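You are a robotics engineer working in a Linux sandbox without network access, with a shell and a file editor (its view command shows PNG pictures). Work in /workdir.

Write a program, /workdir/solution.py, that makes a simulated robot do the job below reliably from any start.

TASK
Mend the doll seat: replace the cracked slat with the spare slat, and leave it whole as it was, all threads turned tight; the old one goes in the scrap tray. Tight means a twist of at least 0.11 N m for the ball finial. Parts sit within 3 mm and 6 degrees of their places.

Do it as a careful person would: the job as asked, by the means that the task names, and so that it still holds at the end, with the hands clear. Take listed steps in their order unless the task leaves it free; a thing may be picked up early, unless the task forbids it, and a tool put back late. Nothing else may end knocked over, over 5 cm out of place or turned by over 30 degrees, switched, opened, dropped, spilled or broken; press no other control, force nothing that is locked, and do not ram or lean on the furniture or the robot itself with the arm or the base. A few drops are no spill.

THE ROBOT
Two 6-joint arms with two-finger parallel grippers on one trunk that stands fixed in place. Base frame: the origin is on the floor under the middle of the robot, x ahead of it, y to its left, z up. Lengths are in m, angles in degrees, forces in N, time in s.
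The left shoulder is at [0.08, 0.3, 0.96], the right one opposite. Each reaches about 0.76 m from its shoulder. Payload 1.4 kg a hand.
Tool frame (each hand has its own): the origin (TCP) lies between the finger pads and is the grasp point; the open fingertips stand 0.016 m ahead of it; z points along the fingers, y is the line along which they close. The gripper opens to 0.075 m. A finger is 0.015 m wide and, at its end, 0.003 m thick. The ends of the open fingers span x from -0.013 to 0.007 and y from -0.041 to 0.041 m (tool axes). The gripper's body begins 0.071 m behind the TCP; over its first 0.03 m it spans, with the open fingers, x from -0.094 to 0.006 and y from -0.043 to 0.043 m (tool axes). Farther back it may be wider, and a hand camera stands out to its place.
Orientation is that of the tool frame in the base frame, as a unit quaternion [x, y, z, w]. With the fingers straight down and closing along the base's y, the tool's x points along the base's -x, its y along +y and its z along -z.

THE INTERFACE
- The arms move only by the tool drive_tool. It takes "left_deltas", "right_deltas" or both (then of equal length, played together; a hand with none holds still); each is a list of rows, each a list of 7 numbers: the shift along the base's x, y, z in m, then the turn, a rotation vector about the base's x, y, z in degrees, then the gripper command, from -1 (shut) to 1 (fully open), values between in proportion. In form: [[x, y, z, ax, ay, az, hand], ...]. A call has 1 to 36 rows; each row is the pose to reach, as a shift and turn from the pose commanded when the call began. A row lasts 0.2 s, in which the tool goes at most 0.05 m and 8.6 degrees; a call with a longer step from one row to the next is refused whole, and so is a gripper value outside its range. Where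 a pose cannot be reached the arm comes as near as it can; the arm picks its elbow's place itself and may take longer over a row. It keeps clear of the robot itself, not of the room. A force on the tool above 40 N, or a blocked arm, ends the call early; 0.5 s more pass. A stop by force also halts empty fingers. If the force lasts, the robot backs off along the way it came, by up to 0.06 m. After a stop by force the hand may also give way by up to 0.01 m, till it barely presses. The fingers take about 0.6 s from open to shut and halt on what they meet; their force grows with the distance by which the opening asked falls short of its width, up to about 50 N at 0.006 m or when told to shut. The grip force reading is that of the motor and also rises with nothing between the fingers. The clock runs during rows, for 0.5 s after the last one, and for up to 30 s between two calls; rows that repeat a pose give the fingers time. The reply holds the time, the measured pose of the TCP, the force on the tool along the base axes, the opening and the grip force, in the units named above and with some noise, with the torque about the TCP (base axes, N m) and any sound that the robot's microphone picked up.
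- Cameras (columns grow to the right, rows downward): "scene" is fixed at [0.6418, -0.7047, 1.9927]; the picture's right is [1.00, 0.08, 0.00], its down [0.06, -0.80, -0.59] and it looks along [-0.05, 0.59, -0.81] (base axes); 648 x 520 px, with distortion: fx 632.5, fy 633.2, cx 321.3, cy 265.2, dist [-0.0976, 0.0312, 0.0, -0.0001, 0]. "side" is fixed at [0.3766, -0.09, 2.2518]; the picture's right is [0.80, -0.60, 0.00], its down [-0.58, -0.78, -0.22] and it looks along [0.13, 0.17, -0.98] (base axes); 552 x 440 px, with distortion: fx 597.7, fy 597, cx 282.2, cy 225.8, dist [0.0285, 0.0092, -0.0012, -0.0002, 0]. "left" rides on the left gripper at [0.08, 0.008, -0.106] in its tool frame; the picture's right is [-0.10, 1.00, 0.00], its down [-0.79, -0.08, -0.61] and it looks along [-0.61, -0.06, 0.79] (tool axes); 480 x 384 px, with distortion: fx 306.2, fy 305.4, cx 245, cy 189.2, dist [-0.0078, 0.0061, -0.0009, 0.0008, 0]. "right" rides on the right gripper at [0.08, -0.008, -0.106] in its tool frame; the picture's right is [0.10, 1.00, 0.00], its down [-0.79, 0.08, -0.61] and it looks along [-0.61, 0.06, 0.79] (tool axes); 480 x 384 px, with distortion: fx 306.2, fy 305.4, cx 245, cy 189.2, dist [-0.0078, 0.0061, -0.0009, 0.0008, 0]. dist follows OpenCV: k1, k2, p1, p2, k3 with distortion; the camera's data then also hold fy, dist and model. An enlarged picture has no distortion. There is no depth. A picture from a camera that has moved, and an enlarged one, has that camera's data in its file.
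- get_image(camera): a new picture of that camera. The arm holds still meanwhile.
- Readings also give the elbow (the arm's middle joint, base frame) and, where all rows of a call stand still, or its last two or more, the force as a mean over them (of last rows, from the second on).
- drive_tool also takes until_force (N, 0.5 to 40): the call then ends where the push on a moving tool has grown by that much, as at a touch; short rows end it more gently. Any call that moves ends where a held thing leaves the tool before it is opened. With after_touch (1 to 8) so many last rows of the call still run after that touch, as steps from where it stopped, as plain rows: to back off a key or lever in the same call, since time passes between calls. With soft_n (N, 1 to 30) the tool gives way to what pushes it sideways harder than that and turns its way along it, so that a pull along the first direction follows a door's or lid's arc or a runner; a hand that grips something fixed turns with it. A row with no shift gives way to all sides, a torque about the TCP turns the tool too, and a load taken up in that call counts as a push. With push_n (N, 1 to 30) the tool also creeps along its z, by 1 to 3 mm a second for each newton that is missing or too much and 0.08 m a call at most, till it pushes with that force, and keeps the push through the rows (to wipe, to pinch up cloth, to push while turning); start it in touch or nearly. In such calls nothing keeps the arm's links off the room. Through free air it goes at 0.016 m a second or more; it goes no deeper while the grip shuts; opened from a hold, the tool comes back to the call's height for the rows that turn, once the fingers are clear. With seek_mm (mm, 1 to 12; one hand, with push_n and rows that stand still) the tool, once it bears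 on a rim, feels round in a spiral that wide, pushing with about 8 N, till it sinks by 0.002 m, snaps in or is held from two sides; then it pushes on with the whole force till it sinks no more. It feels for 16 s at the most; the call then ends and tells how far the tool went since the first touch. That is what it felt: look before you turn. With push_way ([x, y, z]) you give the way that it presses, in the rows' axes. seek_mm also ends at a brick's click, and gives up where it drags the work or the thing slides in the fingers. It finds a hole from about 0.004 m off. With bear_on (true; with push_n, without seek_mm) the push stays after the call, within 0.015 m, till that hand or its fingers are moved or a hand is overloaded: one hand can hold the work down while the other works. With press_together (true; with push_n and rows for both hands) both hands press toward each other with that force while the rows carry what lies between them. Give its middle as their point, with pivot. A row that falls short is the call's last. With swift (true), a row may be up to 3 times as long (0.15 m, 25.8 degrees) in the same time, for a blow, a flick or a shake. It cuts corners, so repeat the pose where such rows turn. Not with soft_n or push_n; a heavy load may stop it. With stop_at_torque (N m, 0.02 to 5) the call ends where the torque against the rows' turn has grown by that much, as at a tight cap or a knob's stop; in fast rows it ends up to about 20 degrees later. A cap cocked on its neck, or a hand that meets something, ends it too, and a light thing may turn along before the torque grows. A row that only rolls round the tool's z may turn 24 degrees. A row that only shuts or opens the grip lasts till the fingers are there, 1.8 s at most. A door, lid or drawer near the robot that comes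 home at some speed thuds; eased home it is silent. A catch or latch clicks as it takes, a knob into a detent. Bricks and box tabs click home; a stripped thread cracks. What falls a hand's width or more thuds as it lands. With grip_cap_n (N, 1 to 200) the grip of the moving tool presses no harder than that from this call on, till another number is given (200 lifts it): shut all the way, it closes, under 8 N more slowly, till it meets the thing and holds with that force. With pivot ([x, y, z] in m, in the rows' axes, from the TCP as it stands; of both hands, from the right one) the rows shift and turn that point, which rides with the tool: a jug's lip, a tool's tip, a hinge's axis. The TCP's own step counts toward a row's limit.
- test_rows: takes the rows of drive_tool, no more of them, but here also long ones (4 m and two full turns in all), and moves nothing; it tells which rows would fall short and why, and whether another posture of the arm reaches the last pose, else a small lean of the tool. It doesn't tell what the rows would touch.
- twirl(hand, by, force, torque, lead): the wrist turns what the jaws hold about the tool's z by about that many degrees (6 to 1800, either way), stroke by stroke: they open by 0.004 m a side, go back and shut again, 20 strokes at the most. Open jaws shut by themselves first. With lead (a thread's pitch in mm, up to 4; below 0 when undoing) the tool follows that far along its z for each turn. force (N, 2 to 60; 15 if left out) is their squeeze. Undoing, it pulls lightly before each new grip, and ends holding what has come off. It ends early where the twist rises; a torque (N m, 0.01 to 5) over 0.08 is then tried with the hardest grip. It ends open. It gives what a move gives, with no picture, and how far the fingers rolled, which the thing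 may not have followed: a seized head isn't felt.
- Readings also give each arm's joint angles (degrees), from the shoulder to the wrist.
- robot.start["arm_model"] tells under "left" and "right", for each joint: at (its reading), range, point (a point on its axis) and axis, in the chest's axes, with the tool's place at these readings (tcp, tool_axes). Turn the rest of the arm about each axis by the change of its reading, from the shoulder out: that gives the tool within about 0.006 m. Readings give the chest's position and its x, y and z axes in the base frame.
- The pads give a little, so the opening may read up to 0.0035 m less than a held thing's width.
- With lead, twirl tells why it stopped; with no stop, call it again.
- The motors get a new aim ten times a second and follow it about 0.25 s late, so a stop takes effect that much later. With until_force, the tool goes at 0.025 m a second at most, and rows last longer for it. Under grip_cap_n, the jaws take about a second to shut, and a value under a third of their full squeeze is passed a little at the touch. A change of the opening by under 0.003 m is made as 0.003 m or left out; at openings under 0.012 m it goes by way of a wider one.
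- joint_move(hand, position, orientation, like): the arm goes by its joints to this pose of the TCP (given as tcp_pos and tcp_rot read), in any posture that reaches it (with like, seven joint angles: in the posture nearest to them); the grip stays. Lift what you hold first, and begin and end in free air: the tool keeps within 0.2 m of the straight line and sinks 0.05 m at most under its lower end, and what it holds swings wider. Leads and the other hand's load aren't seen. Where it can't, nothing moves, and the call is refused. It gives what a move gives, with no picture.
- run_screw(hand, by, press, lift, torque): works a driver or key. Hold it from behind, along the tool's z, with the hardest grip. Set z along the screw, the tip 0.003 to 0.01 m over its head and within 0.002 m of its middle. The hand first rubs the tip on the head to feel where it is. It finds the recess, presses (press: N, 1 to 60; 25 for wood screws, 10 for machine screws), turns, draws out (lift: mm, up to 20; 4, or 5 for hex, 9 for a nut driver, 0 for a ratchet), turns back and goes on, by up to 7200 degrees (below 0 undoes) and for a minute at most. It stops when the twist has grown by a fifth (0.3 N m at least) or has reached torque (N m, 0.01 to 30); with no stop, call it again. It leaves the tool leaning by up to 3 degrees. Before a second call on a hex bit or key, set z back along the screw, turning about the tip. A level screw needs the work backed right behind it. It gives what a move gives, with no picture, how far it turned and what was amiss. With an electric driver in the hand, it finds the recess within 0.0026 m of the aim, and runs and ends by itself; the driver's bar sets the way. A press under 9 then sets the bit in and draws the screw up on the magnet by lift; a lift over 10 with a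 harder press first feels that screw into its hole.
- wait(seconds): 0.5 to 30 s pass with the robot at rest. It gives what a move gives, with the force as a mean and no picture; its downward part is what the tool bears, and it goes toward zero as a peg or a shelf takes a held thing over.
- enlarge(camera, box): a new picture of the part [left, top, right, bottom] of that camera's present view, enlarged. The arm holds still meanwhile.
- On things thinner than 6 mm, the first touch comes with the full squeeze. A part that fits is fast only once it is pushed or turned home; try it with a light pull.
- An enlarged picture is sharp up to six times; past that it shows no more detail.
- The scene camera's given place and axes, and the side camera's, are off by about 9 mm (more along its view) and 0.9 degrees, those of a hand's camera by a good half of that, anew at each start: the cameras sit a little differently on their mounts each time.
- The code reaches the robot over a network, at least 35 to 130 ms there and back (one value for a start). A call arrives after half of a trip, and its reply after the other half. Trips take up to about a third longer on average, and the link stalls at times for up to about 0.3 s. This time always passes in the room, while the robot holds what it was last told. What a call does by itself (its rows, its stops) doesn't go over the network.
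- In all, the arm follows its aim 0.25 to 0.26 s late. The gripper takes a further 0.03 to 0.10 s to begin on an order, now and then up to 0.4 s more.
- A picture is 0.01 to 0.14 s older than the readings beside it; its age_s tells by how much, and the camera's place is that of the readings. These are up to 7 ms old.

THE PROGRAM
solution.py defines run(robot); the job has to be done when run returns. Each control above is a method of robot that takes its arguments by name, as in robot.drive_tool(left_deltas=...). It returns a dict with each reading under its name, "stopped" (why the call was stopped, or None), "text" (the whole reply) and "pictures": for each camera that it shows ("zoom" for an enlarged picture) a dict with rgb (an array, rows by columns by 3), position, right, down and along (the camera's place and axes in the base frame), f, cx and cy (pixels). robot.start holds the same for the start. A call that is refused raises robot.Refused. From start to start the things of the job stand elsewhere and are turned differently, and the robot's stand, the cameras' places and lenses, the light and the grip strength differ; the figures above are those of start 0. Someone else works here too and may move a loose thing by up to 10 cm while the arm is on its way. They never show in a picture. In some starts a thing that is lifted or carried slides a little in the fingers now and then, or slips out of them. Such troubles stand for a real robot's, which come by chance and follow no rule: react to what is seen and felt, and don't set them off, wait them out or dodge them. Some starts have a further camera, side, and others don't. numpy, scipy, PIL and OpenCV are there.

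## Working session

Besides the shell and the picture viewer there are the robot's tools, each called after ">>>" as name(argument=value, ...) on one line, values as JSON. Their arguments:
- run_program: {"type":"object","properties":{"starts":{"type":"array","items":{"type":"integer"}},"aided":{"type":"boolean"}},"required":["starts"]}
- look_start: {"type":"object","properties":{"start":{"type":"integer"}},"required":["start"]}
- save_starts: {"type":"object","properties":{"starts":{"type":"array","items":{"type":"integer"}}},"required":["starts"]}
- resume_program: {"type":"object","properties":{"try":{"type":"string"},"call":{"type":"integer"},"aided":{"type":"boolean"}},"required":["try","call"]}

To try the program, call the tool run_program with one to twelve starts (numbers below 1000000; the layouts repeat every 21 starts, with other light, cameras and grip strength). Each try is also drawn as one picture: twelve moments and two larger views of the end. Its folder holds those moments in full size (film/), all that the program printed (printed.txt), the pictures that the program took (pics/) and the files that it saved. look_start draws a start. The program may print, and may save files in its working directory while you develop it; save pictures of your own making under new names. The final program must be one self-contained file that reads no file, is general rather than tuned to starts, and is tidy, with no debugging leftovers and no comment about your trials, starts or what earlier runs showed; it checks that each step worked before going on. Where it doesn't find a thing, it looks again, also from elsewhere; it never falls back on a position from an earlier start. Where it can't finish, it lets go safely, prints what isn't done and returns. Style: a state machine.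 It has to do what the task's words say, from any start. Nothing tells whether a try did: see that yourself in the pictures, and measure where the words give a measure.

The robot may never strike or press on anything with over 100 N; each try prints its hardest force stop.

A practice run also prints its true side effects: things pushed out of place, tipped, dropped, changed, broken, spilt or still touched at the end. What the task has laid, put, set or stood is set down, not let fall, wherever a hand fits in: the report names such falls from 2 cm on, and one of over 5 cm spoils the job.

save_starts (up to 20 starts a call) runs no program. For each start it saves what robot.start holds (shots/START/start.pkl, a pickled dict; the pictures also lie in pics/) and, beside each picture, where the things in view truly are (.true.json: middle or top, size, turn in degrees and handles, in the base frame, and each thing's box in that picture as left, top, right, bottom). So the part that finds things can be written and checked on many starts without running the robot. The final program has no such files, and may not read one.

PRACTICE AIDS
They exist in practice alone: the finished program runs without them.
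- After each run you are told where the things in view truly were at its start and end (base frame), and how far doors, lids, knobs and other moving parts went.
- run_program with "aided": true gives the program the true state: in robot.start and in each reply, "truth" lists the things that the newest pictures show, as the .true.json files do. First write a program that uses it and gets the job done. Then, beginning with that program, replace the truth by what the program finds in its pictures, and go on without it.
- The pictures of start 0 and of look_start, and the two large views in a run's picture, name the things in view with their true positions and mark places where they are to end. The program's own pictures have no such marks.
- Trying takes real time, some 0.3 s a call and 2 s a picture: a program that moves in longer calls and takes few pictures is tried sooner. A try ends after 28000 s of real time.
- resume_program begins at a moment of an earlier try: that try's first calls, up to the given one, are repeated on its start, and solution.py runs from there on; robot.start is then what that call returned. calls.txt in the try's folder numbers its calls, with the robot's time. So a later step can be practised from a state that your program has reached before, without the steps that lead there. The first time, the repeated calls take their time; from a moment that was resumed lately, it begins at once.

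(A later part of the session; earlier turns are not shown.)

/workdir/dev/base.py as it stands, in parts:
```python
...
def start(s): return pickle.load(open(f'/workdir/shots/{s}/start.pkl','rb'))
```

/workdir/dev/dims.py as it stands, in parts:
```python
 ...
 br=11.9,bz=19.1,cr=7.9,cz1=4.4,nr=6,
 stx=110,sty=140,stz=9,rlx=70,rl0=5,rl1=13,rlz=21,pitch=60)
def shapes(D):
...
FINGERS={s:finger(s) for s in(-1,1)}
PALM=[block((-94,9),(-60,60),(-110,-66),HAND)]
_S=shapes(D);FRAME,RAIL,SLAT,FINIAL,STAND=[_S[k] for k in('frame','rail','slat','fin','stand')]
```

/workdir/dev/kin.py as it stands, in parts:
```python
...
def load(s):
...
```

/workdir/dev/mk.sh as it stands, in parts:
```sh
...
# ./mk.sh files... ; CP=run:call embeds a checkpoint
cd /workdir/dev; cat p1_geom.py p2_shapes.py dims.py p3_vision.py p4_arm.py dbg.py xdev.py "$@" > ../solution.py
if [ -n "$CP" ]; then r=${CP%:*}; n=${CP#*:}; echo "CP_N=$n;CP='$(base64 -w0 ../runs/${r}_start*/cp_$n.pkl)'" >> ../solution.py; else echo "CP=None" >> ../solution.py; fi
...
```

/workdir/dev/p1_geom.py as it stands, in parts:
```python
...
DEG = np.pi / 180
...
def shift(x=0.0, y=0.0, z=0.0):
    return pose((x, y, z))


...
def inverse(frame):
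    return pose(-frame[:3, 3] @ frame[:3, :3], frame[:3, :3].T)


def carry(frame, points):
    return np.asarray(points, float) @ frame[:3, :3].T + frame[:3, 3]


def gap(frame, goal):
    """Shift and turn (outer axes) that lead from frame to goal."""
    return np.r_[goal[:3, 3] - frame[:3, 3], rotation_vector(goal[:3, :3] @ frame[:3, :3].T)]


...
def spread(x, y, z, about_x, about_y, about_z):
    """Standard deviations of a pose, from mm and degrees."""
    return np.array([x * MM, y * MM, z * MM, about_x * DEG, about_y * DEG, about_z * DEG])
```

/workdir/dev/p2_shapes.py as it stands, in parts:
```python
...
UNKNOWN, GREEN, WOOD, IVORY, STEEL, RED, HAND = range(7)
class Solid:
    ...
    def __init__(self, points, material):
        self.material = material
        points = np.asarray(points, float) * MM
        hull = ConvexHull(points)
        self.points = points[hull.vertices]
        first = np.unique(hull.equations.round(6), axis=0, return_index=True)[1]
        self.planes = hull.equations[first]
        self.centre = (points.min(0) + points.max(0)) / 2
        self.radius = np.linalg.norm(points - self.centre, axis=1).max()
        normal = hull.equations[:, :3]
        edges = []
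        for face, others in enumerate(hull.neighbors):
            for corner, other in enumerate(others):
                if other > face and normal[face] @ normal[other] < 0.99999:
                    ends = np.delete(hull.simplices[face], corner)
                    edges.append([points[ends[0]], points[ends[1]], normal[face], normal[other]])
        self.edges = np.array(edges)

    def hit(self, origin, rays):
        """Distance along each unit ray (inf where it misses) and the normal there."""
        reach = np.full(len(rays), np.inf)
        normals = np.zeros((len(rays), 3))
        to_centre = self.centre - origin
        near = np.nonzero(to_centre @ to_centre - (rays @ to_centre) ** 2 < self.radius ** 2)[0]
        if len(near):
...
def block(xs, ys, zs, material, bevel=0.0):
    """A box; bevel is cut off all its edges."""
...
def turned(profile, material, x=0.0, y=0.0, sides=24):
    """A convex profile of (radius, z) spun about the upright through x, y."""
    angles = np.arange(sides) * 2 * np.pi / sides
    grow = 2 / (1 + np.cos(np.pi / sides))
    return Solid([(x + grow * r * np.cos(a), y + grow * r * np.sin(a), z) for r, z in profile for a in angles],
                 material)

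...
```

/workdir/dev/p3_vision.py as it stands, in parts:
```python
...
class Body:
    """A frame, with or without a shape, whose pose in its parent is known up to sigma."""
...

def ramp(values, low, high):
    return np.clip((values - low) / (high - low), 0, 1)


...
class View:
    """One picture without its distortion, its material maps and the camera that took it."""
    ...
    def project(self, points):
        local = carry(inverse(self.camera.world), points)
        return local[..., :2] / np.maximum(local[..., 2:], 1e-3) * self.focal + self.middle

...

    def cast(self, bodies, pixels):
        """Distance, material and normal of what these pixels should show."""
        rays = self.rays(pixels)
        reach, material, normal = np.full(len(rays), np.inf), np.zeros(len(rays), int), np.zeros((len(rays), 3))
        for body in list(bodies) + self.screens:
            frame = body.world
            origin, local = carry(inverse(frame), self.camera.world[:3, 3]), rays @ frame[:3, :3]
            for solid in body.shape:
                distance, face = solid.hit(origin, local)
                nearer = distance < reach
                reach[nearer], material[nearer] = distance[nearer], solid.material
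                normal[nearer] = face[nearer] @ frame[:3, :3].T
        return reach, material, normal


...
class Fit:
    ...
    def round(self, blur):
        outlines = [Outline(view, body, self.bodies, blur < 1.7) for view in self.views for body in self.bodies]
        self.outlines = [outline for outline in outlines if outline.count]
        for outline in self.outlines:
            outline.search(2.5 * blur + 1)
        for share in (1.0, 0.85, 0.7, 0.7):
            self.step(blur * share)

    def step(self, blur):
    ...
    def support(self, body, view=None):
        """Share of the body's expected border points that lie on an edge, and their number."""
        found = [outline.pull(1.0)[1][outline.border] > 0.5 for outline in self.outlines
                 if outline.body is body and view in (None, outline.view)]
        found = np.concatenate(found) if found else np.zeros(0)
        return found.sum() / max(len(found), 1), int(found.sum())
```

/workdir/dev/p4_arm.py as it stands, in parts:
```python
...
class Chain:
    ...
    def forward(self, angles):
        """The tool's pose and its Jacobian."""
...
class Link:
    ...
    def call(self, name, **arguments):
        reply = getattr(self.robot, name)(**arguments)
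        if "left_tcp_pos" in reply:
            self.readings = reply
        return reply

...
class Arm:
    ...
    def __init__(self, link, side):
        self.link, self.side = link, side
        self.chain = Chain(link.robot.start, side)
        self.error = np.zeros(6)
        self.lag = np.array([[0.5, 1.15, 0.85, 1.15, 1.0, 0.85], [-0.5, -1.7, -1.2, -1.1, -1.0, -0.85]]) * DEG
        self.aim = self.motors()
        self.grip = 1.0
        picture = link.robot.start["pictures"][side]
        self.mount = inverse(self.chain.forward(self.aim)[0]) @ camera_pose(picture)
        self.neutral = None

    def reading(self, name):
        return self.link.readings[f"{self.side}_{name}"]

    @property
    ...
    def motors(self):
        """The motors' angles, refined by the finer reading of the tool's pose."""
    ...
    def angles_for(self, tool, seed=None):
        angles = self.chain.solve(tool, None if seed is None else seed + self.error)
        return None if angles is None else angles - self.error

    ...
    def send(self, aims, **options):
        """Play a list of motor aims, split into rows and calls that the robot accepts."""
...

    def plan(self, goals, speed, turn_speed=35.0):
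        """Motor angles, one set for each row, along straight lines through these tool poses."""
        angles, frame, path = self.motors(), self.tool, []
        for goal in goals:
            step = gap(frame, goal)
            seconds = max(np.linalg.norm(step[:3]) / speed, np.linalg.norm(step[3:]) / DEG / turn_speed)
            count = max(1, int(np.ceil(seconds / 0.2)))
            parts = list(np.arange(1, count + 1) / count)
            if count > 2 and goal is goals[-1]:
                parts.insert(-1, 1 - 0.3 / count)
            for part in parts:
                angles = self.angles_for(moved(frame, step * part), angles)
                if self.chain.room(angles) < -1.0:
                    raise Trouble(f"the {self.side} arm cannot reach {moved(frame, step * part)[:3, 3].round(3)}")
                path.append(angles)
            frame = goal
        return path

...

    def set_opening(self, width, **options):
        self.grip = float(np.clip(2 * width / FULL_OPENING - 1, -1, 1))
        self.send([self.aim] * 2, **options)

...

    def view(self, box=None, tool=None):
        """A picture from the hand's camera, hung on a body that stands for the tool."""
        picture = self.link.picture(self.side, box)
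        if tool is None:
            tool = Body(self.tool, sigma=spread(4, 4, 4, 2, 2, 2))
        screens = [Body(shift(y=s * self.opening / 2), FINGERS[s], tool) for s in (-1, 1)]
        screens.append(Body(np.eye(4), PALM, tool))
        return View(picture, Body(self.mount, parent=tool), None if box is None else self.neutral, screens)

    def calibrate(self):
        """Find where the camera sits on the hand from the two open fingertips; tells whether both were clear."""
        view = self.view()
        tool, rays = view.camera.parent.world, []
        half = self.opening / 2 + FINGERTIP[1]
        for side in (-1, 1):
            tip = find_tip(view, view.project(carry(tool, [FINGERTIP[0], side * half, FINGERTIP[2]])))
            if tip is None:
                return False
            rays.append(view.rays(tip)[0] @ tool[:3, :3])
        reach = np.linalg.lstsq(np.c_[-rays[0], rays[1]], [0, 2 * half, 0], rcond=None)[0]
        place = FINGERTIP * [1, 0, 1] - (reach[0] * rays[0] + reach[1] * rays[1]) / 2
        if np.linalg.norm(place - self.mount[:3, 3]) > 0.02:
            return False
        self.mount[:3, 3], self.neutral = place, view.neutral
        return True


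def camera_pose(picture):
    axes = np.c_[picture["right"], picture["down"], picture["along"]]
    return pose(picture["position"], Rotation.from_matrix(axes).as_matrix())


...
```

View /workdir/start0/pics/000_scene.png

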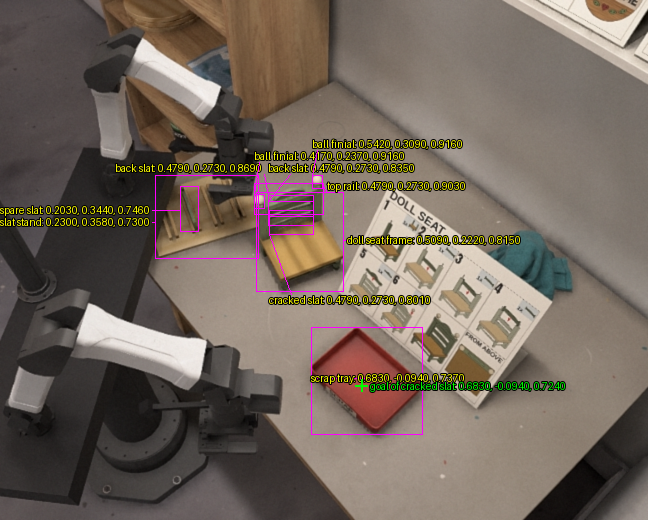

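```bash
cd /workdir/dev; cp p4_arm.py old_p4.py; cp p3_vision.py old_p3.py
python3 - <<'E'
import re
s=open('p2_shapes.py').read()
s=s.replace('''        self.edges = np.array(edges)
''','''        self.edges = np.array(edges)
        along = [np.linspace(a, b, int(np.linalg.norm(b - a) / 0.008) + 2)[1:-1] for a, b in self.edges[:, :2]]
        self.rim = np.concatenate([self.points] + along)

    def distance(self, points):
        """At least how far outside each point lies; below zero inside."""
        return (points @ self.planes[:, :3].T + self.planes[:, 3]).max(-1)
''')
open('p2_shapes.py','w').write(s)
s=open('dims.py').read()
s=s.replace('stz=9,rlx=70,rl0=5,rl1=13','stz=9,rlx=72,rl0=4.6,rl1=12.5')
s=s.replace("PALM=[block((-94,9),(-60,60),(-110,-66),HAND)]","""PALM=[block((-94,9),(-45,45),(-110,-64),HAND)]
WRIST=[block((9,106),(-28,28),(-136,-96),HAND),turned([(32,-110),(32,-135)],HAND,-44,0,8),turned([(62,-135),(62,-215)],HAND,-44,0,8)]
TRUNK=[block((-100,140),(-450,450),(840,920),HAND)]
TRAY=[block((-100,100),(-75,75),(0,4),RED)]+[block((s*97,s*100),(-75,75),(0,35),RED) for s in(-1,1)]+[block((-100,100),(s*72,s*75),(0,35),RED) for s in(-1,1)]""")
open('dims.py','w').write(s)
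E
python3 - <<'E'
import pickle,numpy as np
st=pickle.load(open('/workdir/shots/0/start.pkl','rb'))
m=st['arm_model']['left'];print(m['range']);print(np.round(m['point'],3));print(np.round(m['axis'],2));print(m['tcp'])
E
grep -n "" ../runs/016_start17/printed.txt | head -30
```

```text
[[-148.0, 173.0], [-88.0, 118.0], [0.0, 0.0], [2.0, 175.0], [-88.0, 88.0], [2.0, 178.0], [-118.0, 118.0]]
[[ 0.06   0.3   -0.041]
 [ 0.08   0.3    0.   ]
 [ 0.08   0.3    0.   ]
 [ 0.116  0.3    0.262]
 [ 0.348  0.3    0.162]
 [ 0.388  0.3    0.089]
 [ 0.35   0.3    0.053]]
[[ 0.    0.   -1.  ]
 [-0.    1.    0.  ]
 [ 0.    0.    0.  ]
 [-0.    1.    0.  ]
 [-0.    1.    0.  ]
 [ 1.    0.    0.02]
 [-0.02  0.01  1.  ]]
[0.3076, 0.2998, -0.0785]
1:-10 -100 0.19a 0.18a 0.15a 0.13a 0.12a 0.11b
2:-10 -70 0.16a 0.16a 0.15a 0.12a 0.12a 0.10a
3:-10 -40 0.17a 0.16a 0.14a 0.10a 0.10a 0.08a
4:-10 0 0.21a 0.15a 0.18a 0.18a 0.15a 0.06a
5:-10 90 0.16a 0.16a 0.15a 0.12a 0.12a 0.10b
6:20 -100 0.17a 0.17a 0.16a 0.13a 0.12a 0.11b
7:20 -70 0.17a 0.17a 0.15a 0.12a 0.12a 0.10a
8:20 -40 0.22a 0.14a 0.13a 0.10a 0.10a 0.08a
9:20 0 0.22a 0.16a 0.18a 0.18a 0.15a 0.06a
10:20 90 0.19a 0.19a 0.16a 0.13a 0.12a 0.10b
11:50 -100 0.22a 0.22a 0.21a 0.13a 0.12a 0.11b
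12:50 -70 0.21a 0.21a 0.19a 0.12a 0.12a 0.10a
13:50 -40 0.19a 0.17a 0.16a 0.10a 0.10a 0.08a
14:50 0 0.27a 0.16a 0.18a 0.18a 0.15a 0.06a
15:50 90 0.22a 0.22a 0.21a 0.13a 0.12a 0.10b
16:{"the arm would meet the robot's body": 0, 'joint 4 at its end (1 is at the shoulder)': 1}
```

```bash
cd /workdir/dev
python3 - <<'E'
s=open('p3_vision.py').read()
s=s.replace('''def ramp(values''','''def clearance(movers, obstacles, least=0.04):
    """The narrowest gap between two sets of bodies, if it is under least."""
    for mover in movers:
        for obstacle in obstacles:
            there = inverse(obstacle.world) @ mover.world
            back = inverse(there)
            for one in mover.shape:
                centre = carry(there, one.centre)
                for other in obstacle.shape:
                    if other.distance(centre) < one.radius + least:
                        least = min(least, other.distance(carry(there, one.rim)).min(),
                                    one.distance(carry(back, other.rim)).min())
    return least


def ramp(values''')
s=s.replace('''    def cast(self, bodies''','''    def box(self, point, zoom):
        """The part of the picture round this point that is to be enlarged."""
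        half = self.size / 2 / zoom
        middle = np.clip(self.project(point), half, self.size - half)
        return [*(middle - half), *(middle + half)]

    def cast(self, bodies''')
s=s.replace('''        """Share of the body's expected border points that lie on an edge, and their number."""''','''        """How many of the body's expected border points lie on an edge, and how many are expected."""''')
s=s.replace('''        return found.sum() / max(len(found), 1), int(found.sum())''','''        return int(found.sum()), len(found)''')
open('p3_vision.py','w').write(s)

s=open('p4_arm.py').read()
s=s.replace('''        self.neutral = None

''','''        self.neutral = None
        self.body = Body(self.tool)
        self.kick = np.full(6, 1.3)

''')
s=s.replace('''    def plan(self, goals, speed, turn_speed=35.0):
        """Motor angles, one set for each row, along straight lines through these tool poses."""
        angles, frame, path = self.motors(), self.tool, []
''','''    def plan(self, goals, speed, angles=None, turn_speed=37.0):
        """Motor angles, one set for each row, along straight lines through these tool poses."""
        angles, path = self.motors() if angles is None else angles, []
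        frame = self.chain.forward(angles + self.error)[0]
''')
s=s.replace('''    def set_opening(''','''    def nudge(self, change):
        """Step the motors by a fraction of their friction's width, with pulses of one row."""
        goal, middle, half = self.motors() + change, self.lag.mean(0), (self.lag[0] - self.lag[1]) / 2
        for _ in range(6):
            before = self.motors()
            left = np.where(change != 0, goal - before, 0)
            active = np.abs(left) > 0.035 * DEG
            if not active.any():
                break
            pulse = active * np.sign(left) * half * (self.kick + 1.6 * np.sqrt(np.abs(left) / DEG))
            self.send([before + middle + pulse, before + middle])
            share = (self.motors() - before)[active] / left[active]
            self.kick[active] = np.clip(self.kick[active] + 0.15 * np.clip(0.8 - share, -1.5, 1), 0.6, 2.6)

    def sink(self, depth):
        """Lower the tool by the shoulder alone, so that no other joint breaks loose."""
        angles = self.motors()
        change = -depth / self.chain.forward(angles)[1][2, 1]
        aims = np.tile(angles + self.lag.mean(0), (5, 1))
        aims[:, 1] = angles[1] + self.lag[int(change < 0), 1] + change * np.array([0, 0.35, 0.7, 1, 1])
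        self.send(aims)

    def permits(self, tools):
        """Whether the robot would let the hand go through these poses, with room for the joints' lag."""
        begin = self.chain.forward(self.aim)[0]
        steps = [gap(begin, shift(-0.005, 0, -0.008) @ self.chain.forward(self.angles_for(tool))[0]) for tool in tools]
        deltas = [[*map(float, step[:3]), *map(float, step[3:] / DEG), float(self.grip)] for step in steps]
        return "fall short" not in self.link.call("test_rows", **{f"{self.side}_deltas": deltas})["text"]

    def set_opening(''')
s=s.replace('''    def view(self, box=None, tool=None):
        """A picture from the hand's camera, hung on a body that stands for the tool."""
        picture = self.link.picture(self.side, box)
        if tool is None:
            tool = Body(self.tool, sigma=spread(4, 4, 4, 2, 2, 2))
        screens = [Body(shift(y=s * self.opening / 2), FINGERS[s], tool) for s in (-1, 1)]
        screens.append(Body(np.eye(4), PALM, tool))
        return View(picture, Body(self.mount, parent=tool), None if box is None else self.neutral, screens)
''','''    def view(self, tool, box=None):
        """A picture from the hand's camera, hung on a body that stands for the tool."""
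        screens = hand_pieces(tool, self.opening) + [Body(np.eye(4), TRUNK)]
        return View(self.link.picture(self.side, box), Body(self.mount, parent=tool), self.neutral, screens)
''')
s=s.replace("view = self.view()\n","view = self.view(Body(self.tool))\n")
s=s.replace('''def camera_pose(''','''def hand_pieces(tool, opening):
    fingers = [Body(shift(y=side * opening / 2), FINGERS[side], tool) for side in (-1, 1)]
    return fingers + [Body(np.eye(4), PALM, tool)]


def camera_pose(''')
open('p4_arm.py','w').write(s)
E
grep -rn "test_rows" ../runs/016_start17/calls.txt | head -3; cat ../runs/016_start17/calls.txt | tail -12 | cut -c1-200; ls ../runs/016_start17 ../runs/013_start8 | head -60
```

```text
1:1 0.1 s test_rows
2:2 0.1 s test_rows
3:3 0.2 s test_rows
86 5.9 s test_rows
87 6.0 s test_rows
88 6.1 s test_rows
89 6.1 s test_rows
90 6.2 s test_rows
91 12.2 s drive_tool
92 13.6 s drive_tool
93 18.6 s drive_tool
94 18.6 s get_image
95 18.7 s enlarge
96 22.5 s drive_tool
97 22.6 s get_image
../runs/013_start8:
calls.txt
cp_100.pkl
film
film.png
finz.pkl
finz.png
p0_10.png
p0_11.png
p0_12.png
p0_8.png
p0_9.png
pics
printed.txt
solution.py
up.png

../runs/016_start17:
L.pkl
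L2.pkl
calls.txt
film
film.png
front.pkl
front.png
pics
printed.txt
side.pkl
side.png
solution.py
sz.pkl
sz.png
```

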